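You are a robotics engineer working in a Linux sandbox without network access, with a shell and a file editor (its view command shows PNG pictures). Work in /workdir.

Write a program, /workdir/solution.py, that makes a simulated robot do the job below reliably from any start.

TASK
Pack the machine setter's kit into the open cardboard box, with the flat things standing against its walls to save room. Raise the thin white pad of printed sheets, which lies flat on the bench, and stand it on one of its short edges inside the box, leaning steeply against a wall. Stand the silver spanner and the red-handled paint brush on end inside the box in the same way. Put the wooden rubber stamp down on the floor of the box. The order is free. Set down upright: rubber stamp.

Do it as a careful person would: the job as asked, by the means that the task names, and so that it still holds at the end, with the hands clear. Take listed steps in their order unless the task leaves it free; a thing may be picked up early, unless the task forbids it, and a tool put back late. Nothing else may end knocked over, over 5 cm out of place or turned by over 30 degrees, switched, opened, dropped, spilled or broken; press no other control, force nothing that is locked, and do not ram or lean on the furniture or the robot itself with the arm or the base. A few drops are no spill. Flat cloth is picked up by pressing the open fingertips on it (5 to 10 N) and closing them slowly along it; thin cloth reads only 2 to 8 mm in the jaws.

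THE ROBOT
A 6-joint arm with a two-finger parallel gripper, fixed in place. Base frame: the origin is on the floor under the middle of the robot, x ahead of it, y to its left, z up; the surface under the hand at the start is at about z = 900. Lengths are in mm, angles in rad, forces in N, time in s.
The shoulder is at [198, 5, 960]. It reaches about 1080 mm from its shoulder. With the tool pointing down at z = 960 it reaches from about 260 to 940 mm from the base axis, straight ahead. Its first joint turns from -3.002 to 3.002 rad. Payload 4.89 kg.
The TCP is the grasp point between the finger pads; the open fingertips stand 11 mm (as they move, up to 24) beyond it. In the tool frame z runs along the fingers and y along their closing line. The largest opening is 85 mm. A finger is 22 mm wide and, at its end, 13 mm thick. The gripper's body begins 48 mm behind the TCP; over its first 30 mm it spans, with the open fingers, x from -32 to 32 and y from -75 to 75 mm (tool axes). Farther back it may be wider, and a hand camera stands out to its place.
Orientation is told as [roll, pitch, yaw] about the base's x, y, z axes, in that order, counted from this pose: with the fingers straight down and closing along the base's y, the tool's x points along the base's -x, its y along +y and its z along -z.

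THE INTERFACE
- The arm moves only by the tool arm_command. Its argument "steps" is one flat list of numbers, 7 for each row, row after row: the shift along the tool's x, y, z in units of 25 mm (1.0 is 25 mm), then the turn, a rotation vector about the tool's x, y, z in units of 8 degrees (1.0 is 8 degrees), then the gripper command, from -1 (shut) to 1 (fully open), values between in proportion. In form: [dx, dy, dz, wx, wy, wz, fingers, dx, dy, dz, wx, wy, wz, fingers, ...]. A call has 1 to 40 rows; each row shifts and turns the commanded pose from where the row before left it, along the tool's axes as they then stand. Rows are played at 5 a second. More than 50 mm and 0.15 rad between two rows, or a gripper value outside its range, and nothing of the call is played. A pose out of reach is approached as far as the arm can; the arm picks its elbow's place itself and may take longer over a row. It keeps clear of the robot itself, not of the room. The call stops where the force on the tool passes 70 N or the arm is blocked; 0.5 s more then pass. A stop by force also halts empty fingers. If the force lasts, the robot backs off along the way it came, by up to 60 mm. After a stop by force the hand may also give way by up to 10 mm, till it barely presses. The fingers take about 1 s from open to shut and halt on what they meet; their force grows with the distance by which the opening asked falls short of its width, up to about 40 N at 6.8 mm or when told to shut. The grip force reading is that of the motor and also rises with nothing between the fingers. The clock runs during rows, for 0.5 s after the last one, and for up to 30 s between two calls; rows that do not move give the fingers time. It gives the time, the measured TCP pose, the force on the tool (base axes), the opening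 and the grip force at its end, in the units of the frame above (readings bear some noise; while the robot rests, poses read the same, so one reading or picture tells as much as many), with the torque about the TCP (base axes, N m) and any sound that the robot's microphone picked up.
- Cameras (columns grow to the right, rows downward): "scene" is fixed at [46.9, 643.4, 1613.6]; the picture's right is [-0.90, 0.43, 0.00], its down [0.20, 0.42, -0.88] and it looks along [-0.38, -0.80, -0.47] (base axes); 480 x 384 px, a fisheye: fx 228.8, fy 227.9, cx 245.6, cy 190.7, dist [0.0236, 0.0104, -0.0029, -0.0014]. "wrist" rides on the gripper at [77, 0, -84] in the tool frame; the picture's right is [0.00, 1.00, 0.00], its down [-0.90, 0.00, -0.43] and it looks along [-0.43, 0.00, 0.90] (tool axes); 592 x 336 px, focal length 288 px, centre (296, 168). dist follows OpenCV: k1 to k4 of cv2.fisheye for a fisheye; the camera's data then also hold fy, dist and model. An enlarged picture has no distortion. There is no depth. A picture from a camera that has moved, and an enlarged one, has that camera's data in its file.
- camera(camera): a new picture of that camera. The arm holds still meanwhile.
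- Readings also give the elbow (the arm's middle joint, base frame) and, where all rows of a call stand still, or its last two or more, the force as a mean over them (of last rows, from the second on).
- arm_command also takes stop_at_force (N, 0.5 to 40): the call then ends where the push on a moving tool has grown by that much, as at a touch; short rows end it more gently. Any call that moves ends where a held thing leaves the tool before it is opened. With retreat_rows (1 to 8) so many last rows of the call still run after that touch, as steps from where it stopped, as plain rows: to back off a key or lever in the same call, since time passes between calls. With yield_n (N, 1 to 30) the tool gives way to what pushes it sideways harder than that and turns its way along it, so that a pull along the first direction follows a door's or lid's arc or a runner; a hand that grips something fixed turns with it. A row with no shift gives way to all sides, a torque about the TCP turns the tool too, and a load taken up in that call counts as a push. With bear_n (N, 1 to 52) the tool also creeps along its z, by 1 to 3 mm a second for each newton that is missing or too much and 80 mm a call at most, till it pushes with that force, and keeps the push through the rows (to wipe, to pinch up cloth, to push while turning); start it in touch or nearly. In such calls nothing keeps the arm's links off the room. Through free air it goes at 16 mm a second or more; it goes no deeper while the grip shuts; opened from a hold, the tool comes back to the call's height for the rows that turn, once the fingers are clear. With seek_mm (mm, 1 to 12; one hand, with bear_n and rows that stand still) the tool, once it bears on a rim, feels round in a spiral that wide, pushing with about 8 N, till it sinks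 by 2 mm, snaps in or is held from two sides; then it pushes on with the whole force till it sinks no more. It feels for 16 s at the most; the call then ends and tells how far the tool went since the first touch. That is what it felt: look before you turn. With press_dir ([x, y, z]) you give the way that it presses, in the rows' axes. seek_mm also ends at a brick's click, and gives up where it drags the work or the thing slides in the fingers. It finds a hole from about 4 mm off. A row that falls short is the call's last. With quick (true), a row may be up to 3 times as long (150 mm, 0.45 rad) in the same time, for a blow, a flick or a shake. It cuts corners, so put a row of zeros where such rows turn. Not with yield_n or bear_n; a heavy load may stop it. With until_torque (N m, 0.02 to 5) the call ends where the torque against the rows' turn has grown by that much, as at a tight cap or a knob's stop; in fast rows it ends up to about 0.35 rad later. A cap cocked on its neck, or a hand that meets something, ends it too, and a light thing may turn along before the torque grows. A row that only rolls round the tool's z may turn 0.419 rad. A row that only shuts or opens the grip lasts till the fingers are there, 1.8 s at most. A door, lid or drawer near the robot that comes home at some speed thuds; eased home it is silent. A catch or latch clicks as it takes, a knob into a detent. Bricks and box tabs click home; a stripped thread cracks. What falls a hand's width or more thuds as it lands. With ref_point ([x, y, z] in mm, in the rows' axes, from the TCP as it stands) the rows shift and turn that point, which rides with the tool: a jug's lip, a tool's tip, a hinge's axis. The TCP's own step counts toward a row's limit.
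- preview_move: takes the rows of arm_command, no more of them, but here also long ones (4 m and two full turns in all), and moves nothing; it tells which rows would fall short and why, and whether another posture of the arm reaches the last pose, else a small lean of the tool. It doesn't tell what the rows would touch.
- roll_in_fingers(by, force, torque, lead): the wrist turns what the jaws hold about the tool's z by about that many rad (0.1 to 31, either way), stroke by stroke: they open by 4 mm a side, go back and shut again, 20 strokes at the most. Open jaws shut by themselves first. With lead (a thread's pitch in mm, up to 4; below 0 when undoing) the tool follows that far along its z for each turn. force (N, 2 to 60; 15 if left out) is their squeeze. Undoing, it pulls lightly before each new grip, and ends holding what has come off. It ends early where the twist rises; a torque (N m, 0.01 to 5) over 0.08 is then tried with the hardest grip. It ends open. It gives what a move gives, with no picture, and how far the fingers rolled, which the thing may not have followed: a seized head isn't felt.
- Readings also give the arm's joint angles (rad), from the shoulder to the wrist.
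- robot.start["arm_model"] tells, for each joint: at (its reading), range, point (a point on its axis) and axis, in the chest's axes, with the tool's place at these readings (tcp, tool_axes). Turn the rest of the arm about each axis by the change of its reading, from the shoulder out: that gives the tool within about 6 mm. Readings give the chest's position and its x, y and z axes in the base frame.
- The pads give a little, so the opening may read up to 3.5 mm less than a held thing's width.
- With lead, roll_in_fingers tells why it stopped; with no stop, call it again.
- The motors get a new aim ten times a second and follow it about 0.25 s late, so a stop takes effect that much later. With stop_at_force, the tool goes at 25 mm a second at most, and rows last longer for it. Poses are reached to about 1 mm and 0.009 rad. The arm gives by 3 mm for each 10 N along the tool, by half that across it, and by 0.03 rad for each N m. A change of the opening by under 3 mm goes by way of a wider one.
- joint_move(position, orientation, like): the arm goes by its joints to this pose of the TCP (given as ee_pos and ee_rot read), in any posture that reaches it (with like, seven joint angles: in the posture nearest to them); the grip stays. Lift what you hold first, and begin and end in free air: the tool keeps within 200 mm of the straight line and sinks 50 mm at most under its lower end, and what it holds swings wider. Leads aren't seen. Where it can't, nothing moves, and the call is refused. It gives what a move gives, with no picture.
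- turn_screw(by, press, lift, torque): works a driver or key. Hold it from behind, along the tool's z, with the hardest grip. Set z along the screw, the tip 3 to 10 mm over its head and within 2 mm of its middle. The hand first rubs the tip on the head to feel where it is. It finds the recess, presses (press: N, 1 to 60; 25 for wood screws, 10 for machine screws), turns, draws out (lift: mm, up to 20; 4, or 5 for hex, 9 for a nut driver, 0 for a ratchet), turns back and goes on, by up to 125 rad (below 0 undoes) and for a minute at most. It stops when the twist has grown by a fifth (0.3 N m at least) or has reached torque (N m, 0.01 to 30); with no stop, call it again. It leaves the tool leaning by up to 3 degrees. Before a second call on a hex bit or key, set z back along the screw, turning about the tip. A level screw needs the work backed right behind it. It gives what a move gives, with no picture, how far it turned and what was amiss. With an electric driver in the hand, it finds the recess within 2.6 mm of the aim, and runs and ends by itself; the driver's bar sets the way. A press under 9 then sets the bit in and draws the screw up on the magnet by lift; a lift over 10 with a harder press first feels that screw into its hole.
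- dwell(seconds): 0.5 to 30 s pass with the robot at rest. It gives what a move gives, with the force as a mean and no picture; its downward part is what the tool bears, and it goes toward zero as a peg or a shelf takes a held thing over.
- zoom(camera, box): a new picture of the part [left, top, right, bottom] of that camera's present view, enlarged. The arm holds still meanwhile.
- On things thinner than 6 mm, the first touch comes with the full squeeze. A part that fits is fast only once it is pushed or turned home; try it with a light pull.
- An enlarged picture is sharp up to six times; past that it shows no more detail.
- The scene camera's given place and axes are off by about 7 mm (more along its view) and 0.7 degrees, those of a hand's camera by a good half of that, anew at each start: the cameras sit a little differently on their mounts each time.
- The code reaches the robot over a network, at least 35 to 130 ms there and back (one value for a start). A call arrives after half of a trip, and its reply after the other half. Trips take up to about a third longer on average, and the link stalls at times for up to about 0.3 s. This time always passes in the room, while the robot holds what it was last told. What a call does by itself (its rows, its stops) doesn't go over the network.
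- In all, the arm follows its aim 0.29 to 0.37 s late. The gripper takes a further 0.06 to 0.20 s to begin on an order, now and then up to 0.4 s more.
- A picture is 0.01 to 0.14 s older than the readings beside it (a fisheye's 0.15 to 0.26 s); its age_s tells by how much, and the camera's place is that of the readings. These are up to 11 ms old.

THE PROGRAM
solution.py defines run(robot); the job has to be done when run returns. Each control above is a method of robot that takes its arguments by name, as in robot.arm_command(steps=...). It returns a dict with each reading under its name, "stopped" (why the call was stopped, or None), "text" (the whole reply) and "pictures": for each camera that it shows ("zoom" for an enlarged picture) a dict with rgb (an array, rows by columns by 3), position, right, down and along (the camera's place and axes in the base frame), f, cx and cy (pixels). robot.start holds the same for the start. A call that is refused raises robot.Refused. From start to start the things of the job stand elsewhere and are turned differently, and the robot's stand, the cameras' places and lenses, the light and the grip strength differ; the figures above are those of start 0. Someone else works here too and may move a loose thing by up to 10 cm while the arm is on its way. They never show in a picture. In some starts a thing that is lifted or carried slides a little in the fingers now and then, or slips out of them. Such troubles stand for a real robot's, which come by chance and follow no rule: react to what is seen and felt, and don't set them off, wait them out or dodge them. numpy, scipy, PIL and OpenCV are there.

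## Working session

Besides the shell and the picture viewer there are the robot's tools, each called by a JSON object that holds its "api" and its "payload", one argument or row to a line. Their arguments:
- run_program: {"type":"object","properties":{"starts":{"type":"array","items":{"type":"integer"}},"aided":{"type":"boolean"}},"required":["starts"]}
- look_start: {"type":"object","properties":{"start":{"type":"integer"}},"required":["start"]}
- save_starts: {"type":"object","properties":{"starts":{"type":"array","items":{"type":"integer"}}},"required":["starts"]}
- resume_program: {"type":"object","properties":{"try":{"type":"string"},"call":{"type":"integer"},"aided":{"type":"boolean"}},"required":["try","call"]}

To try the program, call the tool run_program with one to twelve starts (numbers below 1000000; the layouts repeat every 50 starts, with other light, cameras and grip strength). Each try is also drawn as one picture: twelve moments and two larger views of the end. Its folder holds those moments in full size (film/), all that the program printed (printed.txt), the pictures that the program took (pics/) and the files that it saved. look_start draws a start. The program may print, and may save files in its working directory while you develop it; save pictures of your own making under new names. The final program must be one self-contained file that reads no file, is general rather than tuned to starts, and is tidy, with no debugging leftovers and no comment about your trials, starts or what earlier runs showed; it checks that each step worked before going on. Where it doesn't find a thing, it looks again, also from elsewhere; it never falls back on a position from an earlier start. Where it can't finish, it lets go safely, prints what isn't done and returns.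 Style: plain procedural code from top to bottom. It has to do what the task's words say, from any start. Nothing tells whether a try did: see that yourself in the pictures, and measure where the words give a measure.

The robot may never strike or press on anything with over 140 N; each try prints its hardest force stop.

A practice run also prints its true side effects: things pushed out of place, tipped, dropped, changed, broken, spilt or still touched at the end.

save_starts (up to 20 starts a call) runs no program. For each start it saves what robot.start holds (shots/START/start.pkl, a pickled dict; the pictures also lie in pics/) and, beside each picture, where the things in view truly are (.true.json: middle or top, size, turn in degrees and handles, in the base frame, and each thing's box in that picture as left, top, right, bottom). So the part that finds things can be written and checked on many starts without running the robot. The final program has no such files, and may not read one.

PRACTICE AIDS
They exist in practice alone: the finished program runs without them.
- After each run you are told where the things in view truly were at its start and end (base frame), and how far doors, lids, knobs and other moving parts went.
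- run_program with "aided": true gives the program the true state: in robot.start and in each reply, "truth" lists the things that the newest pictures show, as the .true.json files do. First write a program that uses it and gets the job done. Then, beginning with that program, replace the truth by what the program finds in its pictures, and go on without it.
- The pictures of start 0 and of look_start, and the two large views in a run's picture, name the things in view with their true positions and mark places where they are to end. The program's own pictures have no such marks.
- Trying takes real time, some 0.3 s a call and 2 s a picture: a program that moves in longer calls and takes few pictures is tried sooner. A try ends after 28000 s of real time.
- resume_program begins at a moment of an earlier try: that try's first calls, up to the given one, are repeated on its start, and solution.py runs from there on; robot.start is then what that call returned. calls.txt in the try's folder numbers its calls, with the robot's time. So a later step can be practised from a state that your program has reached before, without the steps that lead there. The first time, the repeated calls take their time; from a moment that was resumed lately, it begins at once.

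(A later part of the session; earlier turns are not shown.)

```bash
cd /workdir/src; cat d_1know.py; sed -n 1,300p d_2plan.py
```

```text
# ---------------------------------------------------------------- keeping track of the bench

def on_bench(points, margin=0.0):
    depth, along = np.moveaxis(within(job.bench, points)[..., :2], -1, 0)
    return (depth > margin) & (along > job.bench_ends[0] + margin) & (along < job.bench_ends[1] - margin)


def map_clutter():
    """Keep of the surveyed points those that belong to neither the box nor the kit, as columns on the bench."""
    keep = from_box(job.points) > 6
    for name, T in job.things.items():
        balls = moved_balls(T, thing_balls(name))
        gaps, nearest = cKDTree(balls[:, :2]).query(job.points[:, :2])
        keep &= gaps - balls[nearest, 3] > 11
    job.points = job.points[keep]
    cells = np.unique(np.round(job.points / [4, 4, 8]), axis=0) * [4, 4, 8]
    columns = np.vstack([cells - drop * EZ for drop in range(0, 190, 8)])
    job.clutter = cKDTree(np.unique(columns[columns[:, 2] > BENCH_Z], axis=0))


def match_on_bench(name, views, middle, half, bonus=0.0):
    """The likeliest (likeness, pose) of a thing of the kit on the bench within `half` of the frame `middle`."""
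    masks = [beside_box(view) for view in views]
    if name == "stamp":
        def allowed(point):
            return on_bench(point, -10) and np.all(np.abs(within(middle, point)[:2]) < np.add(half, 20))
        return match_stamp(views, masks, allowed)
    plane = flat_pose(*middle[:2, 3], BENCH_Z + FACE_Z[name], yaw_of(middle))
    sink = (SIZE[name][2] / 2 - FACE_Z[name]) * EZ
    found = [[(likeness, shifted(T, sink)) for likeness, T in match(looks_of(face), views, masks, plane, half, bonus)]
             for face in (faces(name) if name == "pad" else [name])]
    if name == "spanner" and len(views) == 1:
        return likeliest(closer_look(views[0], [T for likeness, T in found[0] if likeness > 0.28]))
    return likeliest(best for best, *_ in found)


def spot(name, views, middle, half, bonus=0.0, doubt=1.0):
    """The pose of a thing on the bench, or None; with doubt under 1 a poorer likeness will do."""
    likeness, T = match_on_bench(name, views, middle, half, bonus)
    log("spot", name, likeness, T)
    return T if likeness > SURE[name] * doubt else None


def spot_in_box(name, views):
    """How likely a thing is in the box, on a scale where 1 is sure, and its pose there."""
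    likeness, T = likeliest_in_box(name, views)
    log("deep", name, likeness, T, *views)
    return likeness / SURE_IN_BOX[name], T


def spot_box(views, middle, half):
    """The pose of the box, from its rim, within `half` of the frame `middle`; or None."""
    plane = flat_pose(*middle[:2, 3], RIM_Z, yaw_of(middle))
    likeness, T = match(looks_of("box"), views, [beside_held(view) for view in views], plane, half)[0]
    log("spot", "box", likeness, T)
    if likeness < SURE["box"]:
        return None
    return flat_pose(*T[:2, 3], BENCH_Z, yaw_of(middle) + wrap(2 * (yaw_of(T) - yaw_of(middle))) / 2)


def whole_bench():
    return job.bench @ pose([260, job.bench_ends.mean(), 0]), (260, np.ptp(job.bench_ends) / 2)


def survey():
    """Find the bench, the box, the kit and the clutter."""
    job.gap = SHUT
    for azimuth in (0, 0.5, -0.5):
        views = [sweep_to(620 * heading(azimuth), -6 * DEG)]
        if views[0] is not None and find_bench(views):
            break
    else:
        raise Setback("the bench was not found")
    job.box = None
    for shift in (0, 45):
        views += survey_views(shift)
        calibrate(views)
        balance_white(views)
        for view in views:
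            view.free = hand_free(view, SHUT)
        find_bench(views)
        job.box = spot_box(views, *whole_bench())
        if job.box is not None:
            break
    else:
        raise Setback("the box was not found")
    job.points = placed(job.bench, block(np.arange(20, BACK_DEPTH, 30), np.arange(*job.bench_ends, 30), [150]))
    map_clutter()
    map_bench(filled_in(views))


def filled_in(views):
    """These pictures, and more of the stretches of the bench that the sweep could not reach."""
    for count, along in enumerate(np.arange(500, job.bench_ends[0] + 120, -80)):
        if min(abs(within(job.bench, view.pose[:3, 3])[1] - along) for view in views) > 55:
            target = placed(job.bench, [[160 if count % 2 else 270, along, 0]])[0]
            try:
                views = views + [look_at(target, 500, yaw_of(job.bench))]
            except Setback:
                continue
    return views


def map_bench(views):
    """Note where the kit lies on the bench, and what else stands there."""
    for name in sorted(set(SIZE) - boxed_things()):
        T = spot(name, views, *whole_bench())
        if T is not None:
            job.things[name] = T
    points = surface_points(views, [beside_box(view) for view in views], np.arange(BENCH_Z - 16, BENCH_Z + 180, 8))
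    points = points[(points[:, 2] > BENCH_Z + 10) & on_bench(points, -12)]
    job.points = points[cKDTree(points).query(points, 14)[0][:, -1] < 9]
    map_clutter()


def fresh_views():
    """New pictures of the whole bench."""
    job.gap = SHUT
    look_at(placed(job.bench, [[150, 500, 0]])[0], 520)
    return filled_in(survey_views(job.dice.uniform(-45, 45)))


def look_at(target, height, square=None, aside=np.zeros(3)):
    """A picture of a point from about so high above it, if possible with the picture's top along `square`."""
    inward = unit((ARM_BASE - target) * [1, 1, 0])
    plans = []
    for lower, nearer, top in product((0, 40, 80), (0, 35, 100, 200, 300), np.arange(12) * np.pi / 6):
        top = top + (0 if square is None else square)
        goal = camera_pose(target + aside + (height - lower) * EZ + nearer * inward, target, heading(top), 9 * DEG)
        Q = joints_for(goal[None])
        if Q is not None:
            askew = 0 if square is None else abs(np.sin(top - square))
            cost = lower / 10 + nearer / 8 + 7 * askew + 1.5 * np.linalg.norm(Q[0] - job.joints)
            plans.append((cost, [([goal], *load())], goal))
    goal = best_plan(plans, 15, 30)
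    if goal is None:
        raise Setback("there is no place to look from")
    travel(goal)
    return snap()


def find_box():
    """Look down into the box and bring its pose, and that of what is in it, up to date."""
    for height in (330, 330, 380, 380):
        view = look_at(job.box[:3, 3] + (RIM_Z - BENCH_Z) * EZ, height, yaw_of(job.box) + np.pi / 2)
        box = spot_box([view], job.box, (150, 150))
        if box is not None:
            change, moved = box @ np.linalg.inv(job.box), apart(box, job.box)
            job.things.update({name: change @ T for name, T in job.things.items() if in_box(T)})
            job.box = box
            if moved < 25:
                return view
    raise Setback("the box was not found again")


def box_views():
    """Pictures of the inside of the box from over its four sides."""
    return [look_at(job.box[:3, 3] + 60 * EZ, 380, yaw_of(job.box) + np.pi / 2, job.box[:3, :3] @ [x, y, 0])
            for x, y in ((85, 0), (0, 65), (-85, 0), (0, -65))]


def stands_well(name, T):
    return in_box(T) and (T[2, 2] > 0.98 if name == "stamp" else abs(T[2, 0]) > np.sin(STEEP))


def record(name, T):
    """Note where a thing was seen, and whether it counts as packed; the stamp only does once it was set down."""
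    job.things[name] = T
    job.lost.discard(name)
    if not stands_well(name, T):
        job.packed.discard(name)
    elif name != "stamp":
        job.packed.add(name)


def check_box():
    """Make sure that what has been packed still stands as it should; what has fallen shows well on the floor."""
    job.gap = OPEN
    view, views = find_box(), None
    for name in [name for name in ORDER if name in job.packed]:
        likeness, T = seen_in_box(name, view)
        log("inbox", name, likeness, T)
        if likeness < SURE["packed"] or not stands_well(name, T):
            views = views or box_views()
            sureness, T = spot_in_box(name, views)
            if sureness < (0.8 if between(T, job.things[name]) < 30 else 1):
                continue
        record(name, T)


def look_round(name, place):
    """The pose of a thing on the bench round a place, or None; the camera keeps to the side away from the box."""
    place = flat_pose(*place[:2, 3], BENCH_Z, yaw_of(place))
    aside = unit(place[:3, 3] - job.box[:3, 3]) * job.dice.uniform(10, 70) * in_box(place, 150)
    return spot(name, [look_at(place[:3, 3], 420, aside=aside)], place, (220, 220))


def sightings(name):
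    """Poses of a thing, or None, from one place to look after the other; a doubtful one comes last."""
    last, sureness = job.things.get(name), None
    if last is not None and not in_box(last):
        yield look_round(name, last)
    if last is not None and in_box(last, 200):
        check_box()
        sureness, boxed = spot_in_box(name, box_views())
        yield boxed if sureness > 1 else None
    else:
        yield from sightings_on_bench(name)
    sides = [job.box @ pose([*(BOX_HALF + 70) * side, 0]) for side in ((1, 0), (0, 1), (-1, 0), (0, -1))]
    for side in sorted(sides, key=lambda side: between(side, job.things.get(name, job.bench))):
        if on_bench(side[:3, 3], -40):
            yield look_round(name, side)
    if sureness is None:
        sureness, boxed = spot_in_box(name, box_views())
    else:
        yield from sightings_on_bench(name)
    yield boxed if sureness > 0.8 else None


def sightings_on_bench(name):
    guess = spot(name, fresh_views(), *whole_bench(), doubt=0.5)
    if guess is not None:
        yield look_round(name, guess)


def search(name):
    """Look for a thing round its last place, in the box and all over the bench."""
    new = name not in job.things
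    job.lost.add(name)
    T = next((T for T in sightings(name) if T is not None), None)
    if T is None:
        raise Setback(f"the {name} was not found")
    record(name, T)
    if new:
        map_clutter()


def still_there(name, last):
    """Whether a thing is about at its last pose; if it looks the same both ways round, it is taken the old way."""
    T = job.things[name]
    if name in ("pad", "stamp") and T[:3, 0] @ last[:3, 0] < 0 and T[2, 2] > 0.9:
        T = job.things[name] = T @ pose([0, 0, 0], turn(EZ, np.pi))
    return between(T, last) < 12 and T[:3, 0] @ last[:3, 0] > (0.9 if name == "stamp" else 0.99)


def look_again(name):
    """Look at a thing from here, and from better places if it is not as expected; tells whether it is."""
    last = job.things[name]
    T = None if in_box(last) else spot(name, [snap()], last, (60, 60), 0.08)
    if T is not None:
        job.things[name] = T
    if T is None or not still_there(name, last):
        search(name)
    return still_there(name, last)


# ---------------------------------------------------------------- planning

def slanted(toward, tilt, camera_up=True):
    """Tool axes that lean `tilt` from straight down toward a level direction, with the fingers level."""
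    side = np.cross(EZ, toward)
    return tool_axes(toward * np.sin(tilt) - EZ * np.cos(tilt), -side if camera_up else side)


def side_grasp(name, at, end, tilt, camera_up):
    """The tool's pose in the frame of the spanner or the brush, its fingertips astride it on the bench."""
    corner = [-11 if camera_up else 11, 0, tip_z(2 * half_width(name, at) + 25)]
    return tool_at(np.array([at, 0, -SIZE[name][2] / 2]), corner, slanted(end * EX, tilt * DEG, camera_up))


def holding_places(name, T):
    """Where fingers from above can hold a thing in the box: (cost, point, closing direction), in its frame."""
    if name == "spanner":
        return [(abs(x) / 6, x * EX, EY) for x in (0, -25, 25, -45, 45)]
    if name == "brush":
        return [(cost, x * EX, EY) for cost, x in ((0, 28), (6, -38), (10, -70))]
    if T[2, 2] > 0.9:
        return [(0, KNOB_Z * EZ, heading(angle)) for angle in np.arange(4) * np.pi / 4]
    places = [(0, KNOB_Z * EZ, unit(np.cross(T[2, :3], EZ))), (3, -28 * EZ, EX)]
    places += [(3, x * EX - 28 * EZ, across) for x, across in product((-22, 22), (EY, EZ)) if x * T[2, 0] > -5]
    return [place for place in places if abs(T[2, :3] @ place[2]) < 0.45]


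def steep_grasps(name, T):
    """Ways to take a thing from above, between the walls of the box: (cost, kind, tool pose in its frame)."""
    for (cost, point, across), side in product(holding_places(name, T), (1, -1)):
        rolls = (0, 12, -12, 22, -22) if point[2] == KNOB_Z else (0,)
        across = side * across if name == "stamp" else unit(np.cross(T[2, :3], side * EX))
        down = unit(across * (across @ T[2, :3]) - T[2, :3])
        for pitch, roll in product((0, 12, -12, 24, -24, 34, -34), rolls):
            grasp = pose(point, tool_axes(down, across) @ turn(EX, roll * DEG) @ turn(EY, pitch * DEG))
            gap = open_for(name, grasp, True)
            grasp = grasp @ pose((9 - tip_z(gap)) * EZ)
            short = max(ground_under(T) + 1.5 * (name == "stamp") - lowest_tip(T @ grasp, gap), 0)
            askew = abs(pitch) / 8 + abs(roll) / 2 + short / 2 * (name == "stamp")
            yield cost + askew, None, shifted(grasp, short * T[2, :3])


def grasps(name, for_box):
    """Ways to grip a thing, to put it into the box or just to shift it: (cost, kind, tool pose in its frame)."""
    if name == "stamp":
        tilts = (0, 18, 30) if for_box else (0, 20, 32, 42, 52, 62, 75, 90, 105)
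        for tilt, azimuth, beyond in product(tilts, np.arange(24) * np.pi / 12, (-1, 14)):
            askew = abs(np.sin(azimuth))
            grasp = tool_at(KNOB_Z * EZ, [0, 0, beyond], slanted(heading(azimuth), tilt * DEG))
            yield tilt / 6 + 3 * askew + (beyond + 1) / 5, (tilt, round(askew)), grasp
    elif for_box:
        for (end, at, cost), more in product(HOLDS[name], (0, -7, 6)):
            yield cost + abs(more) / 2, (end, more), side_grasp(name, at, end, SLANT[name] + more, True)
    else:
        for (rank, at), end, tilt in product(enumerate(BALANCE[name]), (1, -1), (0, 15, 30)):
            yield 5 * rank + tilt / 5, None, side_grasp(name, at - end * 11 * (tilt == 0), end, tilt, True)


def on_base(grasp):
    """Whether a grasp takes the stamp by its base and not by its knob."""
    return grasp[2, 3] < -12


def grip_width(name, grasp):
    """How wide a thing is between the fingers of a tool that has this pose in its frame."""
    if name != "stamp":
        return 2 * half_width(name, placed(grasp, [[0, 0, 10]])[0, 0])
    return np.array([62, 32, 21])[np.abs(grasp[:3, 1]).argmax()] if on_base(grasp) else 2 * KNOB_RADIUS


def open_for(name, grasp, tight=False):
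    return min(grip_width(name, grasp) + (18 if tight else 30 if name == "stamp" else 25), OPEN)


def ground_under(T):
    return FLOOR_Z if in_box(T) else BENCH_Z


def approach(T, grasp):
    """The tool's way down to a grasp; in the box the last of it runs along the fingers."""
    tool = T @ grasp
    near = tool @ pose(-22 * EZ)
    return [shifted(near, 205 * EZ), near, tool] if in_box(T) else [shifted(tool, HOVER * EZ), tool]


def clear_of_walls(tool, gap, margin):
    balls = np.vstack([finger_balls(gap), hand_balls(gap)])
    return np.min(from_box(placed(tool, balls[:, :3])) - balls[:, 3]) > margin


def clear_of_thing(name, grasp, gap):
    """Whether the open hand keeps off the thing that it is to grip."""
    balls, hand = thing_balls(name), np.vstack([finger_balls(gap), hand_balls(gap)])
    distances = np.linalg.norm(placed(grasp, hand[:, :3])[:, None] - balls[:, :3], axis=-1)
    return np.min(distances - hand[:, 3:] - balls[:, 3]) > 0


def lowest_tip(tool, gap):
    """The height of the lowest corner of the fingertips."""
    return placed(tool, block((-11, 11), (-gap / 2, gap / 2), [tip_z(gap)]))[:, 2].min()


def detour(goal):
    """A cost for not staying where the tool already is."""
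    return min(apart(goal, job.aim) / 20, 8)


def wall_spots(name):
    """Free places at the foot of the walls: (outward direction, point, whether the wall is a long one, offset)."""
    for wall in range(4):
        out = heading(yaw_of(job.box) + wall * np.pi / 2)
        along, middle = np.cross(EZ, out), job.box[:3, 3] + out * BOX_HALF[wall % 2] + (FLOOR_Z - BENCH_Z) * EZ
        others = [moved_balls(job.things[other], thing_balls(other)) for other in job.packed - {"stamp", name}]
        taken = [(ball[:3] - middle) @ along for balls in others for ball in balls if (middle - ball[:3]) @ out < 35]
        for offset in (0, 15, -15, 30, -30, 42, -42) if wall % 2 else (0, 12, -12):
            if all(abs(offset - place) > SIZE[name][1] / 2 + 10 for place in taken):
                yield out, middle + offset * along, wall % 2 == 1, offset


def leaning(name, foot, out, lean, end=1, face=1):
    """The pose of a thing that stands on its `end` with its lower edge at `foot`, leaning outward."""
    up, inward = EZ * np.cos(lean) + out * np.sin(lean), EZ * np.sin(lean) - out * np.cos(lean)
    axes = np.column_stack([-end * up, np.cross(face * inward, -end * up), face * inward])
    return pose(foot + up * SIZE[name][0] / 2 + inward * SIZE[name][2] / 2, axes)


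def plan_stand(grip, least):
    """Where to set the stamp down: tool poses from over the box to the floor."""
    plans = []
    for x, y, yaw in product((0, 20, -20, 40, -40), (0, 15, -15), np.arange(24) * np.pi / 12):
        T = job.box @ flat_pose(x, y, FLOOR_Z - BENCH_Z + SIZE["stamp"][2] / 2, yaw)
        low = T @ np.linalg.inv(grip)
        way = [shifted(low, 225 * EZ), low]
        cost = abs(x) / 8 + abs(y) / 3 + 6 * abs(np.sin(yaw)) + detour(way[0])
        plans.append((cost, [(way, 55, "stamp", grip, True)], SimpleNamespace(way=way, rest=T)))
    return best_plan(plans, least)


def plan_lean(name, grip, least):
    """Where to lean the spanner or the brush: tool poses from over the box to the wall, and away again."""
    end = np.sign(grip[:3, 0] @ grip[:3, 3])
    reach = min(SIZE[name][0] * np.sin(LEAN), (RIM_Z - FLOOR_Z) * np.tan(LEAN))
    gap = grip_width(name, np.linalg.inv(grip)) + 14
    plans = []
    for (out, point, long_wall, offset), stand_off in product(wall_spots(name), (2.5, 8, 14)):
        low = leaning(name, point - out * (reach + stand_off), out, LEAN, end) @ np.linalg.inv(grip)
        rest = leaning(name, point - out * (reach + stand_off), out, LEAN + stand_off / 170, end)
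        clear = -out * (14 if SIZE[name][0] < RIM_Z - FLOOR_Z else 5)
        way = [shifted(low, 225 * EZ + clear), shifted(low, 20 * EZ + clear), shifted(low, 9 * EZ), low]
        back = shifted(low, -28 * low[:3, 2])
        away = [low, back, shifted(back, 130 * EZ)]
        cost = abs(offset) / 10 + (0 if long_wall else 4) + stand_off + crowding(name, point) + detour(way[0])
        plans.append((cost, [(way, gap, name, grip, True), (away, gap, name, None, True)],
                      SimpleNamespace(way=way, away=away, gap=gap, rest=rest, out=out)))
    return best_plan(plans, least)


def crowding(name, point):
    """A cost for standing near what already leans in the box, or where the pad is to lean."""
    places = [job.things[other] for other in job.packed - {"stamp"}]
    if name != "pad" and "pad" not in job.packed and job.pad_place is not None:
        places.append(job.box @ job.pad_place)
    return sum(max(0, 110 - np.linalg.norm(T[:2, 3] - point[:2])) / 3 for T in places)


def tip_over(foot, out, side):
    """Tool poses in which the inner finger tips the pad from leaning inward to past upright, and withdraws."""
    poses = []
    for share in np.linspace(0, 1, 8):
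        lean, tilt = PAD_TILT - share * (PAD_TILT + 5 * DEG), PAD_TILT + share * 5 * DEG
        tip = foot - 3 * out + (EZ * np.cos(lean) - out * np.sin(lean)) * (122 + 13 * share)
        axes = tool_axes(out * np.sin(tilt) - EZ * np.cos(tilt), side * out)
        poses.append(tool_at(tip, [0, -side * PAD_GAP / 2, tip_z(PAD_GAP)], axes))
    return poses + [shifted(poses[-1], 25 * EZ), shifted(poses[-1], 130 * EZ)]


def plan_pad(grip, least):
    """Where to lean the pad; for the last stretch it is tilted away from the wall, which leaves room for the hand."""
    plans = []
    for (out, point, long_wall, offset), side in product(wall_spots("pad"), (1, -1)):
        foot = point - PAD_FOOT * out
        axes = tool_axes(out * np.sin(PAD_TILT) - EZ * np.cos(PAD_TILT), side * out)
        low = tool_at(foot + EZ, placed(grip, [[SIZE["pad"][0] / 2, 0, 0]])[0], axes)
        high = pose(foot, turn(np.cross(EZ, out), PAD_TILT + 8 * DEG)) @ shifted(low, -foot)
        way = [shifted(high, 225 * EZ), shifted(high, 95 * EZ), shifted(low, 20 * EZ), low]
        rest = leaning("pad", foot + 3 * out, out, np.arcsin((PAD_FOOT - 3) / SIZE["pad"][0]))
        cost = abs(offset) / 10 + (6 if long_wall else 0) + crowding("pad", point) + detour(way[0])
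        legs = [(way, PAD_GAP, "pad", grip, True), (tip_over(foot, out, side), PAD_GAP, "pad", None, True)]
        plans.append((cost, legs, SimpleNamespace(way=way, rest=rest, out=out, side=side)))
    return best_plan(plans, least)


def plan_place(name, grip, least):
    if name == "stamp":
        return plan_stand(grip, least)
    return plan_pad(grip, least) if name == "pad" else plan_lean(name, grip, least)


def fits_box(name, kind, grip, least):
    """Whether the box has a place for a thing that is held in this kind of grip."""
    key = (name, kind, np.clip(least, 4, 7))
    if key not in job.fits:
        job.fits[key] = plan_place(name, grip, key[2]) is not None
    return job.fits[key]


def box_has_room(name):
    if name == "pad":
        return fits_box(name, None, pad_grip(1), 4)
    return any(fits_box(name, kind, np.linalg.inv(grasp), 4) for _, kind, grasp in grasps(name, True))


def bad_luck(tool):
    """A cost for trying again what has not worked."""
    return sum(20 for failed in job.failed if apart(failed, tool) < 20)


def best_grasp(name, T, choices, least):
    """Of these (cost, kind, tool pose in the thing's frame) the best (kind, pose) for a thing at T, or None."""
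    plans, boxed = [], in_box(T)
    margin = min(least, 4) if boxed and not stands_well(name, T) else -1
    for cost, kind, grasp in choices:
        gap, tool = open_for(name, grasp, boxed), T @ grasp
        if name == "stamp" and lowest_tip(tool, gap) < ground_under(T) + 1:
            continue
        if name == "stamp" and (boxed or kind is None) and not clear_of_thing(name, grasp, gap):
            continue
        if clear_of_walls(tool, gap, margin) and (least <= 0 or bad_luck(tool) < 40):
            legs = [(approach(T, grasp), gap, name, None, True)]
            plans.append((cost + bad_luck(tool), legs, (kind, grasp)))
    return best_plan(plans, least)


def plan_grasp(name, T, least, dearest=np.inf):
    """The best tool pose, in the thing's frame, that can take it at T and put it into the box; or None."""
    choices = [choice for choice in grasps(name, True) if choice[0] <= dearest]
    while (best := best_grasp(name, T, choices, least)) is not None:
        if fits_box(name, best[0], np.linalg.inv(best[1]), least):
            return best[1]
        choices = [choice for choice in choices if choice[1] != best[0]]
    return None


def plan_shift(name, least):
    """The best tool pose, in the thing's frame, that can take it to a better place on the bench; or None."""
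    T = job.things[name]
    choices = list(steep_grasps(name, T) if in_box(T) else grasps(name, False))
    if name == "stamp" and T[2, 2] < 0.5 and not in_box(T):
        choices += [(cost + 25, kind, grasp) for cost, kind, grasp in steep_grasps(name, T)]
    for _ in range(4):
        best = best_grasp(name, T, choices, least)
        if best is None or in_box(T) or plan_set_down(name, np.linalg.inv(best[1])) is not None:
        choices = [choice for choice in choices if apart(choice[2], best[1]) > 35]
    return None


def plan_set_down(name, grip, choosy=True):
    """Where on the bench to put a held thing, if choosy so that it can be taken well from there.

    A fallen stamp that can't be stood up with this grip is put down as it lay.
    """
    gap, T = open_for(name, np.linalg.inv(grip)), job.things[name]
    fallen = name == "stamp" and T[2, 2] < 0.5
    manners = (False,) if not fallen else (True,) if in_box(T) or on_base(np.linalg.inv(grip)) else (False, True)
    for lying, (_, goal) in product(manners, open_places(name)):
        if lying:
            goal = pose([*goal[:2, 3], T[2, 3] - ground_under(T) + BENCH_Z], goal[:3, :3] @ T[:3, :3])
        low = goal @ np.linalg.inv(grip)
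        way = [shifted(low, 1.5 * HOVER * EZ), low]
        if free_place(name, goal) and room_along(way, gap, name, grip, True) > 9:
            choices = (choice for choice in grasps(name, not lying) if choice[0] <= (15 if lying else 5))
            choices = (choice for choice in choices if job.fits.get((name, choice[1], 7), True))
            if not choosy or best_grasp(name, goal, choices, 12) is not None:
                return SimpleNamespace(way=way, gap=gap, rest=goal)
    return None


def presses(name, gap):
    """Ways to put both fingertips on a flat thing: (cost, tool pose in the thing's frame)."""
    top = 1.0 if name == "spanner" else SIZE[name][2] / 2
    spots = [(0, 0)] if gap else product((0, -30, 30, -55, 55), (0, -30, 30))
    azimuths = np.arange(0, 360, 90 if gap else 45) * DEG
    for spot, azimuth, tilt, camera_up in product(spots, azimuths, (0, 15, 28, 42), (True, False)):
        x, y = (np.add(spot, np.outer((-1, 1), heading(azimuth + np.pi / 2)[:2]) * (gap / 2 + 4))).T
        if (tilt or camera_up) and np.all(np.abs(y) < half_width(name, x)):
            edge = 0 if tilt == 0 else -11 if camera_up else 11
            axes = slanted(heading(azimuth), tilt * DEG, camera_up)
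            press = tool_at(np.array([*spot, top]), [edge, 0, tip_z(gap)], axes)
            yield tilt / 4 + np.hypot(*spot) / 8 + (0 if camera_up else 8), press


def free_presses(name, gap, least):
    """The cheapest presses for which the hand has room where the thing lies."""
    T = job.things[name]
    free = ((cost, press) for cost, press in sorted(presses(name, gap), key=lambda entry: entry[0])
            if room_along([T @ press, shifted(T @ press, HOVER * EZ)], gap, name, None, True) >= least)
    return list(islice(free, 12))
```

```bash
cd /workdir/src; sed -n 300,600p d_2plan.py; cat c_find.py
```

```text
    return list(islice(free, 12))


def pinch_way(T, side, dip, aside):
    """Tool poses that bring the jaws, pointing `dip` below level, round the pad's free end and raise it into line."""
    along = unit(T[:3, 0] * [1, 1, 0])
    z, up = along * np.cos(dip) - EZ * np.sin(dip), along * np.sin(dip) + EZ * np.cos(dip)
    axes, length = tool_axes(z, side * up), SIZE["pad"][0]
    far_end = T[:3, 3] + T[:3, 0] * length / 2 - 3 * EZ + aside * axes[:, 0]
    poses, first = [], np.arcsin(-T[2, 0])
    for share, slope in zip(np.linspace(0, 1, 6), np.linspace(first, max(first, dip - 5.5 * DEG), 6)):
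        near_end = far_end - length * (along * np.cos(slope) - EZ * np.sin(slope))
        poses.append(tool_at(near_end, [0, side * (5 * (1 - share) - PINCH_GAP / 2), tip_z(PINCH_GAP) - 28], axes))
    back = shifted(poses[0], -45 * z)
    return [shifted(back, (150 if in_box(T) else 90) * EZ), back] + poses


def pad_grip(side, aside=0):
    return pose([-aside, 0, 73.5], np.column_stack([EZ, side * EX, side * EY]))


def plan_pinch(T, least):
    """The tool's way to pinch the pad's end, over the bench's edge or propped up in the box; or None."""
    boxed, plans = in_box(T), []
    if T[:3, 0] @ (-EZ if boxed else job.bench[:3, 0]) < 0:
        T = T @ pose([0, 0, 0], turn(EZ, np.pi))
    if boxed:
        dips = [dip for dip in np.arange(50, 91, 5) * DEG if -0.1 < dip + np.arcsin(T[2, 0]) < 0.82]
        choices = [(dip * 8 + abs(aside) / 10, dip, aside, 0, 170) for dip in dips for aside in (0, 20, -20, 36, -36)]
    else:
        choices = [(0, PINCH, 0, 90, 45), (5, PINCH, 0, 40, 45)]
    for side, (cost, dip, aside, inward, high) in product((1, -1), choices):
        way, grip = pinch_way(T, side, dip, aside), pad_grip(side, aside)
        lift = [shifted(way[-1], up * EZ + on * T[:3, 0]) for up, on in ((0, 0), (25, min(inward, 15)), (high, inward))]
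        if not boxed or all(clear_of_walls(tool, PINCH_GAP, 2) for tool in way):
            legs = [(way, PINCH_GAP, "pad", None, True), (lift, 6, "pad", None if boxed else grip, True)]
            plans.append((cost + bad_luck(way[2]), legs, SimpleNamespace(way=way, lift=lift, grip=grip)))
    return best_plan(plans, least)


def open_places(name, on_edge=False):
    """Poses for a thing along the front of the bench or over its edge, nearest first, with their cost."""
    T, z = job.things[name], SIZE[name][2] / 2
    alongs = np.arange(job.bench_ends[0] + 120, job.bench_ends[1] - 120, 35)
    if on_edge:
        goals = [(abs(yaw) / 4, flat_pose(26 * np.cos(yaw * DEG), along, z, (yaw + flip) * DEG))
                 for along, yaw, flip in product(alongs, (0, 15, -15, 25, -25), (0, 180))]
    else:
        goals = [(cost, flat_pose(depth, along, z, yaw)) for (depth, cost), along, yaw
                 in product(((100, 3), (150, 0), (200, 0)), alongs[::2], np.arange(12) * np.pi / 6)]
    goals = [(cost, job.bench @ goal) for cost, goal in goals]
    goals = [(cost + between(goal, T) / 30 + 3 * abs(wrap(yaw_of(goal) - yaw_of(T))), goal)
             for cost, goal in goals if np.any(np.abs(within(job.box, goal[:3, 3])[:2]) > BOX_HALF + 90)]
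    return sorted(goals, key=lambda entry: entry[0])


def bench_room(name, poses):
    """For each of these poses of a thing, its distance from the box, the clutter and the rest of the kit."""
    balls = thing_balls(name)
    points = placed(poses, balls[:, :3])
    return (np.minimum(from_box(points), from_others(points, name)) - balls[:, 3]).min(-1)


def free_place(name, T):
    return bench_room(name, T[None])[0] > 25


def slides_freely(name, stations):
    room = bench_room(name, line(stations))
    return np.all(room >= np.minimum(room[0] - 1.5 + np.arange(len(room)), 12))


def best_slide(name, gap, pressing, ways, least):
    """Of these presses and these ways for a thing, the pair that leaves the hand most room; or None.

    The fingertips press a little behind the thing's middle line, so that they don't slip off it.
    """
    plans = []
    for (cost, press), way in product(pressing, ways):
        press = shifted(press, np.clip(-within(way[0], way[-1][:3, 3])[1] / 8, -3.5, 3.5) * EY)
        stations = list(line(way) @ press) + [shifted(way[-1] @ press, 130 * EZ)]
        legs = [(stations, gap, name, None, True)]
        plans.append((cost + 2 * len(way), legs, SimpleNamespace(gap=gap, press=press, way=way)))
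    return best_plan(plans, least)


def handy(name, T, least):
    """Whether a flat thing could be taken at T, even if it gets there a little off."""
    if name != "pad":
        return plan_grasp(name, T, least + 8, 5) is not None
    return all(plan_pinch(shifted(T, aside * least * job.bench[:3, 1]), least + 8) for aside in (0, 1.5, -1.5))


def plan_slide(name, least):
    """How to slide a thing, under two spread fingertips, to where it can be taken; or None."""
    T, pressing = job.things[name], free_presses(name, PRESS_GAP, least)
    for _, goal in open_places(name, name == "pad")[:260] if pressing else []:
        ways = [[T, goal]] + [[T, pose(T[:3, 3] + share * (goal[:3, 3] - T[:3, 3]), axes), goal]
                              for share, axes in ((0.6, T[:3, :3]), (0.0, goal[:3, :3]))]
        ways = [way for way in ways if slides_freely(name, way)]
        if ways and handy(name, goal, least):
            plan = best_slide(name, PRESS_GAP, pressing, ways, least)
            if plan is not None:
                return plan
    return None


def plan_nudge(name, least):
    """How to draw a thing out of a tight corner under the shut fingers; or None."""
    T, pressing = job.things[name], free_presses(name, SHUT, least)
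    goals = np.array([shifted(T, far * heading(k * np.pi / 8)) for far in (30, 60, 100, 150) for k in range(16)])
    goals = np.concatenate([[T], goals[on_bench(goals[:, :3, 3], 60)]])
    depth = within(job.bench, goals[:, :3, 3])[:, 0]
    worth = np.minimum(bench_room(name, goals), 70) - np.abs(depth - 120) / 4
    for k in np.argsort(-worth) if pressing else []:
        if worth[k] > worth[0] + 5 and slides_freely(name, [T, goals[k]]):
            plan = best_slide(name, SHUT, pressing, [[T, goals[k]]], least)
            if plan is not None:
                return plan
    return None


def fingertip_on(point, axes, low=1.0):
    """The pose with these axes in which the shut fingertips touch a point: at their lowest corner if low is 1."""
    return tool_at(point, low * np.array([-11, -6, 0]) * np.sign(np.round(axes[2], 2)) + tip_z(SHUT) * EZ, axes)


def draw_spots(name):
    """The balls of a thing in the box on which a fingertip can bear."""
    balls = thing_balls(name)
    balls = np.delete(balls, (8, 9), 0) if name == "stamp" else balls[np.abs(balls[:, 1]) < 10][::2] * [1, 0, 1, 1]
    balls = moved_balls(job.things[name], balls)
    beside = np.linalg.norm(balls[:, None, :2] - balls[:, :2], axis=-1) < 14
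    covered = (beside & (balls[:, 2] > balls[:, None, 2] + 8)).any(1) & (name == "stamp")
    return balls[~covered & (balls[:, 2] < FLOOR_Z + 70)]


def plan_draw(name, least):
    """How to draw a thing that lies by a wall toward the middle of the box, under the shut fingers; or None."""
    T = job.things[name]
    inward = (job.box[:3, 3] - T[:3, 3]) * [1, 1, 0]
    angles = yaw_of(job.box) + np.arange(8) * np.pi / 4
    plans = []
    slants = [(0, 1), (10, 1), (18, 1), (28, 1)] + [(12, 0), (18, 0), (12, -0.7), (18, -0.7)] * (name != "stamp")
    for ball, (tilt, low), azimuth, spin in product(draw_spots(name), slants, angles, angles):
        top, tipping, upright = ball[:3] + ball[3] * EZ, np.cross(heading(azimuth), EZ), tool_axes(-EZ, heading(spin))
        start = fingertip_on(top, turn(tipping, tilt * DEG) @ upright, low)
        if (tilt or azimuth == angles[0]) and clear_of_walls(start, SHUT, least):
            cost = tilt * (2 - low) / 5 + np.linalg.norm(ball[:2] - T[:2, 3]) / 6 + 5 * (ball[3] == KNOB_RADIUS)
            for share, left in product((0.9, 0.7, 0.45), (1, 0.3)):
                end = fingertip_on(top + share * inward, turn(tipping, left * tilt * DEG) @ upright, low)
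                if clear_of_walls(end, SHUT, least):
                    legs = [([shifted(start, 225 * EZ), start, end, shifted(end, 225 * EZ)], SHUT, name, None, True)]
                    plans.append((cost + bad_luck(start) + 20 * (1 - share) + 2 * (1 - left), legs, [start, end]))
                    break
    return best_plan(sorted(plans, key=lambda plan: plan[0])[:250], least, 14)


def plan_prop(name, least):
    """How to push the foot of a thing that leans too flat toward its wall, with the shut fingers; or None."""
    T, length = job.things[name], SIZE[name][0]
    up = T[:3, 0] * np.sign(T[2, 0])
    if up[2] < np.sin(40 * DEG) or in_box(shifted(T, up * length / 2), -25):
        return None
    out, foot = unit(up * [1, 1, 0]), (T[:3, 3] - up * length / 2) * [1, 1, 0] + (FLOOR_Z + 2) * EZ
    push = min(length * (up @ out - np.sin(LEAN)), 32)
    plans = []
    angles = np.arange(12) * np.pi / 6
    for tilt, azimuth, spin, aside in product((6, 12, 19, 27, 35), angles, angles, (0, 7, -7)):
        axes = turn(turn(EZ, azimuth) @ out, tilt * DEG) @ tool_axes(-EZ, turn(EZ, spin) @ out)
        corners = block((-11, 11), (-13, 13), [tip_z(SHUT)]) @ axes.T
        touch = pose(foot - tip_z(SHUT) * axes[:, 2] * [1, 1, 0] - corners[:, 2].min() * EZ, axes)
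        touch = shifted(touch, aside * np.cross(EZ, out) - out * (np.ptp(corners @ out) / 2 + 3))
        start, end = shifted(touch, -12 * out), shifted(touch, push * out)
        if clear_of_walls(start, SHUT, least) and clear_of_walls(end, SHUT, least):
            legs = [([shifted(start, 225 * EZ), start], SHUT, None, None, True), ([start, end], SHUT, name, None, True)]
            plans.append((tilt / 5 + abs(aside) + bad_luck(start), legs, [start, end]))
    return best_plan(plans, least, 14)


def overhangs(T):
    """Whether the pad lies with one end far enough over the edge to be pinched."""
    slant = abs(T[:3, 0] @ job.bench[:3, 0])
    return slant > 0.85 and 8 < within(job.bench, T[:3, 3])[0] / slant < 34


def move_in_box(name):
    """What to do next with a thing that has fallen over in the box: (kind of move, its plan), or None."""
    T = job.things[name]
    for least in (9, 4, 0):
        if name != "stamp" and (plan := plan_prop(name, least - 4)) is not None:
            return "prop", plan
        if name == "pad":
            if T[2, 0] ** 2 > 0.04 > T[2, 1] ** 2 and (plan := plan_pinch(T, least)) is not None:
                return "pinch", plan
            continue
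        if (grasp := plan_grasp(name, T, least)) is not None:
            return "take", grasp
        grasp = plan_shift(name, least)
        if grasp is not None and (bad_luck(T @ grasp) == 0 or least == 0):
            return "shift", grasp
        if not in_box(T, -88) and not stands_well(name, T) and (plan := plan_draw(name, least)) is not None:
            return "draw", plan
    return None


def move_on_bench(name):
    """What to do next with a thing on the bench: (kind of move, its plan), or None."""
    T = job.things[name]
    for least, dearest in ((10, 8), (4, np.inf), (-3, np.inf)) if box_has_room(name) else ():
        if name == "pad":
            if overhangs(T) and (plan := plan_pinch(T, least)) is not None:
                return "pinch", plan
        elif (grasp := plan_grasp(name, T, least, dearest)) is not None:
            return "take", grasp
        elif (grasp := plan_shift(name, least)) is not None:
            return "shift", grasp
        if name in ("pad", "spanner") and (plan := plan_slide(name, least)) is not None:
            return "slide", plan
        if name != "stamp" and least < 10 and (plan := plan_nudge(name, least)) is not None:
            return "slide", plan
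    return None


def next_move(name):
    job.fits = {}
    if name in SLANT and (plan := plan_pad(pad_grip(1), 4)) is not None:
        job.pad_place = np.linalg.inv(job.box) @ plan.rest
    return move_in_box(name) if in_box(job.things[name]) else move_on_bench(name)


def plan_box_shift(name):
    """How to slide the box a little out of the arm's way to a thing: tool poses on its floor, or None."""
    box, things, plans = job.box, job.things, []
    walls = placed(box, np.vstack([outline("box", 3) * [1, 1, 0] + height * EZ for height in (10, 50, 100)]))
    middle = box[:3, 3] + (FLOOR_Z - BENCH_Z) * EZ
    for by in [BOX_SHIFT * heading(yaw_of(job.bench) + angle) for angle in np.array([0, 45, -45, 90, -90]) * DEG]:
        job.things = {other: T for other, T in things.items() if not in_box(T)}
        if from_others(walls + by, None).min() > 8:
            job.box = shifted(box, by)
            grasp = plan_shift(name, 3)
            job.box, job.things = box, things
            for spin in np.arange(4) * np.pi / 2 if grasp is not None else ():
                press = tool_at(middle, tip_z(40) * EZ, tool_axes(-EZ, heading(yaw_of(box) + spin)))
                way = [shifted(press, 225 * EZ), press, shifted(press, by), shifted(press, by + 225 * EZ)]
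                legs = [(way[:2], 40, None, None, True), (way[2:], 40, None, None, True)]
                plans.append((detour(way[0]), legs, way))
    job.things = things
    return best_plan(plans)


def plan_unpack(name):
    """Which packed thing to take out again so that this one gets room, and how: (its name, grasp), or None."""
    things, packed = job.things, job.packed
    movable = [other for other in ORDER if other in packed - {"pad"}]
    for out in [out for count in (1, 2, 3) for out in combinations(movable, count)]:
        job.things = {other: T for other, T in things.items() if other not in out}
        job.packed, job.fits = packed - set(out), {}
        helps = move_in_box(name) is not None if in_box(things[name]) else box_has_room(name)
        job.things, job.packed = things, packed
        for other in out if helps else ():
            best = best_grasp(other, things[other], grasps(other, True), 3)
            if best is not None:
                return other, best[1]
    return None


# ---------------------------------------------------------------- finding things

def ramp(value, low, high):
    return np.clip((value - low) / (high - low), 0, 1)


def warmth(colour):
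    """How much each pixel has the hue of wood or cardboard."""
    red, green, blue = np.moveaxis(colour, -1, 0)
    return ramp(red - blue, 0.17, 0.31) * ramp(red - blue, 0.85, 0.72) * ramp(red - green, 0.48, 0.38)


def traits_of(colour, level):
    """Maps of the TRAITS, and two of edge direction, for a picture laid out in cells."""
    red, green, blue = np.moveaxis(colour, -1, 0)
    grey = colour.mean(2)
    dx, dy = (cv2.Sobel(grey, cv2.CV_32F, *order, scale=1 / 8) for order in ((1, 0), (0, 1)))
    power = blur(dx * dx + dy * dy, 1.0)
    tint = blur(blue - (red + green) / 2, 0.8)
    return np.array([
        np.ones_like(grey),
        ramp(red - green, 0.45, 0.75),
        warmth(colour),
        ramp(cv2.morphologyEx(blur(grey, 1.0), cv2.MORPH_TOPHAT, np.ones((21, 21))), 0.1, 0.6),
        power / (power + 0.025 ** 2),
        ramp(level - grey, 0.7, 1.1),
        ramp(np.abs(red - blue), 0.25, 0.45),
        ramp(cv2.morphologyEx(tint, cv2.MORPH_TOPHAT, np.ones((9, 9))), 0.03, 0.2),
        ramp(blur(cv2.morphologyEx(grey, cv2.MORPH_BLACKHAT, np.ones((7, 7))), 1.5), 0.015, 0.08),
        ramp(cv2.morphologyEx(blur(grey, 1.0), cv2.MORPH_BLACKHAT, np.ones((21, 21))), 0.05, 0.5),
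        blur(dx * dx - dy * dy, 1.0) / (power + 0.025 ** 2),
        blur(2 * dx * dy, 1.0) / (power + 0.025 ** 2)])


def trait_maps(views, plane, half, masks):
    """The traits on a patch of a plane, blended over the views; the last 12 are edges by direction."""
    x, y = np.meshgrid(*(np.arange(-reach, reach + CELL, CELL, np.float32) for reach in half))
    points = placed(plane, np.dstack([x, y, 0 * x]))
    sums = np.zeros((len(TRAITS) + 2,) + x.shape, np.float32)
    for view, mask in zip(views, masks):
        spots = pixels(view, points).astype(np.float32)
        seen = cv2.erode(sample(mask, spots), np.ones((5, 5))) > 0
        if seen.any():
            rows, columns = np.nonzero(seen)
            part = np.s_[max(rows.min() - 8, 0):rows.max() + 8, max(columns.min() - 8, 0):columns.max() + 8]
            far = np.linalg.norm(points[part] - view.pose[:3, 3], axis=-1)
            colour = blur(log_colour(view), max(0.5, 0.4 * CELL * view.lens[0, 0] / far[seen[part]].min()))
            laid_out = cv2.remap(colour, spots[part], None, cv2.INTER_LINEAR, borderMode=cv2.BORDER_REPLICATE)
            traits = traits_of(laid_out, np.percentile(colour[view.free > 0].mean(1), 80))
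            sums[:, part[0], part[1]] += traits * (seen[part] * (1000 / far) ** 4).astype(np.float32)
    maps = sums / np.maximum(sums[0], 1e-6)
    edges = [maps[-2] * np.cos(angle) + maps[-1] * np.sin(angle) for angle in np.arange(12) * np.pi / 6]
    return np.concatenate([maps[:-2], edges]).astype(np.float32)


def outline(name, grown=0.0, count=48):
    """Points (x, y, direction of the normal) round a thing as seen from above."""
    if name in ("spanner", "brush"):
        x = np.linspace(-0.5, 0.5, 60) * SIZE[name][0]
        side = np.column_stack([x, half_width(name, x)])
        corners = np.vstack([side * [1, -1], side[::-1]])
    else:
        half = RIM_HALF if name == "box" else np.array(SIZE[name][:2]) / 2
        corners = np.array([(-1, -1), (1, -1), (1, 1), (-1, 1)]) * half
    corners = np.vstack([corners, corners[0]])
    legs = np.diff(corners, axis=0)
    way = np.concatenate([[0], np.cumsum(np.linalg.norm(legs, axis=1))])
    stops = (np.arange(count) + 0.5) * way[-1] / count
    leg = unit(legs[np.searchsorted(way, stops) - 1])
    normal = np.column_stack([leg[:, 1], -leg[:, 0]])
    points = np.column_stack([np.interp(stops, way, values) for values in corners.T]) + grown * normal
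    return np.column_stack([points, np.arctan2(normal[:, 1], normal[:, 0])])


def probe_rows(cues):
    """One row for each spot of each cue (trait, weight, spots, ...); the spots share their cue's weight."""
    return np.array([(*spot, (*TRAITS, "edge").index(trait), weight / len(spots), *more)
                     for trait, weight, spots, *more in cues for spot in spots])


def looks_of(name):
    """What a thing looks like from above: rows of x, y, direction, trait and weight."""
    def patch(xs, ys):
        return block(xs, ys, [0])

    rim = outline(name.split()[0])
    if name == "pad back":
        card = patch(range(-60, 61, 20), range(-40, 41, 20))
        cues = [("edge", 0.55, rim), ("warm", 0.35, card), ("warm", -0.5, outline("pad", 7)), ("busy", -0.6, card)]
    elif name == "box":
        cues = [("warm", 0.7, outline(name, -3)), ("warm", -0.7, outline(name, 3)), ("warm", 0.3, outline(name, -15)),
                ("warm", -0.3, outline(name, 15))]
    elif name == "spanner":
        body = patch(range(-60, 61, 10), [0])
        ends = patch([-106, -99, 101, 108], [-5, 0, 5])
        cues = [("edge", 0.5, rim), ("shade", 0.2, body), ("shade", 0.2, patch([-78, -75], [-1.5, 1.5])),
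                ("busy", 0.1, patch([64, 72, 80], [-11, 11])), ("busy", -0.5, outline(name, 13)), ("shade", -0.4, ends),
                ("vivid", -0.5, body), ("dark", -0.2, body)]
    elif name == "brush":
        cues = [("edge", 0.3, rim), ("red", 0.4, outline(name, -6)[rim[:, 0] < 9]), ("red", -0.3, outline(name, 6)),
                ("dark", 0.3, patch([59, 82, 104], [-19, 0, 19])), ("dark", -0.3, outline(name, 6)),
                ("red", -0.1, patch([21, 46], [-15, 0, 15])), ("dark", -0.1, patch([21, 46], [-15, 0, 15]))]
    else:
        text = np.vstack([patch([-58, -46, 14, 26], range(-40, 21, 12)), patch(range(-60, 61, 12), [36])])
        blank = np.vstack([patch([-12, -2, 62], range(-40, 21, 12)), patch([48], [-40, -28, 8, 20])])
        cues = [("edge", 0.45, rim), ("spine", 0.2, patch(range(-66, 67, 12), [51])), ("ink", 0.35, text),
                ("ink", -0.35, blank), ("vivid", -0.5, text), ("dark", -0.5, text)]
    return probe_rows(cues)


def probes_at(looks, yaw):
    """Cell offsets and map numbers of a thing's probes when it is turned by yaw."""
    direction = np.round((looks[:, 2] + yaw) * 12 / np.pi) % 12
    layers = looks[:, 3] + np.where(looks[:, 3] == len(TRAITS), direction, 0)
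    return looks[:, :2] @ turn(EZ, yaw)[:2, :2].T / CELL, layers.astype(int)


def match(looks, views, masks, plane, half, bonus=0.0):
    """A few (likeness, pose), best first, of a thing with these looks in the plane, within `half` of its origin.

    A pose close to the plane's own frame is preferred by the bonus.
    """
    border = int(np.linalg.norm(looks[:, :2], axis=1).max() / (2 * CELL)) + 2
    half = (np.ceil(np.array(half) / (2 * CELL)) + border) * 2 * CELL
    maps = trait_maps(views, plane, half, masks)
    coarse = np.array([cv2.pyrDown(layer) for layer in maps])
    height, width = np.array(coarse.shape[1:]) - 2 * border
    best, best_yaw = np.full((height, width), -1, np.float32), np.zeros((height, width))
    for yaw in np.arange(0, 360, 4) * DEG:
        offsets, layers = probes_at(looks, yaw)
        score = np.zeros_like(best)
        for (u, v), layer, weight in zip(np.round(offsets / 2).astype(int) + border, layers, looks[:, 4]):
            cv2.scaleAdd(coarse[layer, v:v + height, u:u + width], weight, score, score)
        best_yaw[score > best] = yaw
        best = np.maximum(best, score)
    seeds = [np.zeros(3)]
    for _ in range(3):
        v, u = np.unravel_index(best.argmax(), best.shape)
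        seeds += [np.array([*((np.array([u, v]) + border) * 2 * CELL - half), 60 * (best_yaw[v, u] - flip)])
                  for flip in (0, np.pi)]
        cv2.circle(best, (int(u), int(v)), 8, -1, -1)

    def probe(x, layers):
        spots = probes_at(looks, x[2] / 60)[0] + (x[:2] + half) / CELL
        return ndimage.map_coordinates(maps, [layers, spots[:, 1], spots[:, 0]], order=1)

    found = []
    for seed in seeds:
        layers = probes_at(looks, seed[2] / 60)[1]
        fit = climb(lambda x: probe(x, layers) @ looks[:, 4], seed, 2.0)
        likeness = probe(fit, layers) @ looks[:, 4] / max(probe(fit, 0 * layers) @ np.maximum(looks[:, 4], 0), 0.6)
        close = np.hypot(*fit[:2]) < 12 and abs(wrap(fit[2] / 60)) < 0.15
        found.append((likeness + bonus * close, likeness, plane @ flat_pose(*fit[:2], 0, fit[2] / 60)))
    return [entry[1:] for entry in sorted(found, key=lambda entry: -entry[0])]


def likeliest(found):
    return max(found, key=lambda entry: entry[0], default=(0.0, None))


def climb(worth, start, step):
    """The nearest summit of a function."""
    simplex = start + np.vstack([0 * start, step * np.eye(len(start))])
    options = dict(initial_simplex=simplex, xatol=0.05, fatol=1e-4)
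    return minimize(lambda x: -worth(x), start, method="Nelder-Mead", options=options).x


STAMP_RESTS = [pose(39 * EZ), pose(16.5 * EZ, turn(EX, 89 * DEG)), pose(22 * EZ, turn(EY, 108 * DEG))]


def stamp_shape(view, T):
    """Mask of the pixels that the stamp would fill."""
    ring = np.array([heading(angle) for angle in np.arange(8) * np.pi / 4])
    knob = [ring * KNOB_RADIUS * np.cos(lift) + (KNOB_Z + KNOB_RADIUS * np.sin(lift)) * EZ
            for lift in np.array([-0.6, 0, 0.6, 1.2])]
    shape = np.zeros(view.free.shape, np.uint8)
    neck = [7 * ring - 17 * EZ, 10 * ring + 10 * EZ]
    for part in (block((-31, 31), (-16, 16), (-36, -17)), np.vstack(neck), np.vstack(knob)):
        blot(shape, view, placed(T, part), 1)
    return shape


def stamp_likeness(cuts, T):
    """How much more wood the views show within the stamp's outline, but for its label, than just round it."""
    sums = np.zeros(4)
    for cut in cuts:
        shape = stamp_shape(cut, T)
        ring = cv2.dilate(shape, np.ones((7, 7))) - shape
        side = 16 * np.sign(within(T, cut.pose[:3, 3])[1])
        blot(shape, cut, placed(T, block((-26, 26), [side], (-37, -22))), 0)
        sums += [np.vdot(area, values) for area in (shape, ring) for values in (cut.wood, cut.free)]
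    return sums[0] / max(sums[1], 300 * len(cuts)) - sums[2] / max(sums[3], 1)


def cut_out(view, wood, mask, point):
    """The surroundings of a point in a view, at a fixed scale."""
    scale = np.linalg.norm(point - view.pose[:3, 3]) / view.lens[0, 0] / CELL
    warp = np.diag([scale, scale, 1])
    warp[:2, 2] = 55 - scale * pixels(view, point)
    wood, free = (cv2.warpAffine(np.float32(image), warp[:2], (110, 110)) for image in (wood * mask, mask))
    return SimpleNamespace(pose=view.pose, lens=warp @ view.lens, wood=wood, free=free)


def match_stamp(views, masks, allowed):
    """The likeliest (likeness, pose) of the stamp on the bench, at a place that is allowed."""
    woods = [warmth(blur(log_colour(view), 0.7)) for view in views]
    seeds = []
    for view, mask, wood in zip(views, masks, woods):
        blobs = cv2.morphologyEx(np.uint8(wood > 0.5) * mask, cv2.MORPH_OPEN, np.ones((3, 3)))
        _, _, stats, middles = cv2.connectedComponentsWithStats(blobs)
        for area, point in zip(stats[1:, 4], at_height(view, middles[1:], BENCH_Z + 30)):
            area *= (within(view.pose, point)[2] / view.lens[0, 0]) ** 2
            if 900 < area < 7000 and allowed(point) and all(np.linalg.norm(point - seed) > 15 for seed in seeds):
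                seeds.append(point)
    found = []
    for seed in seeds:
        order = np.argsort([np.linalg.norm(view.pose[:3, 3] - seed) for view in views])
        cuts = [cut_out(views[k], woods[k], masks[k], seed) for k in order]
        cuts = [cut for cut in cuts if cut.free[40:70, 40:70].mean() > 0.4][:4]
        rests = STAMP_RESTS + [shifted(STAMP_RESTS[1], 15 * EY)]
        trials = [(stamp_likeness(cuts, flat_pose(*seed[:2], BENCH_Z, yaw) @ rest), yaw, rest)
                  for rest, yaw in product(rests, np.arange(12) * np.pi / 6)]
        for likeness, yaw, rest in sorted(trials, key=lambda trial: -trial[0])[:4]:
            if likeness > 0.25:
                def stand(x):
                    return flat_pose(x[0], x[1], BENCH_Z, x[2] / 25) @ rest
                T = stand(climb(lambda x: stamp_likeness(cuts, stand(x)), np.array([*seed[:2], 25 * yaw]), 5.0))
                found.append((stamp_likeness(cuts, T), T))
    return likeliest(found)


def beside_box(view):
    """Mask of the pixels that neither the hand nor the box hides."""
    across = np.linspace(-1, 1, 9)
    walls = block(*np.outer(RIM_HALF + 3, across), np.linspace(0, RIM_Z - BENCH_Z, 6))
    flaps = block(*np.outer(BOX_HALF + BOX_SKIRT, across), [95])
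    mask = view.free.copy()
    blot(mask, view, placed(job.box, np.vstack([walls, flaps])), 0)
    return mask


def beside_held(view):
    """Mask of the pixels that neither the hand nor what it holds hides."""
    mask = view.free.copy()
    if job.held:
        corners = block(*np.outer(np.array(SIZE[job.held]) / 2 + 6, (-1, 1)))
        blot(mask, view, placed(view.tool @ job.grip, corners), 0)
    return mask
```

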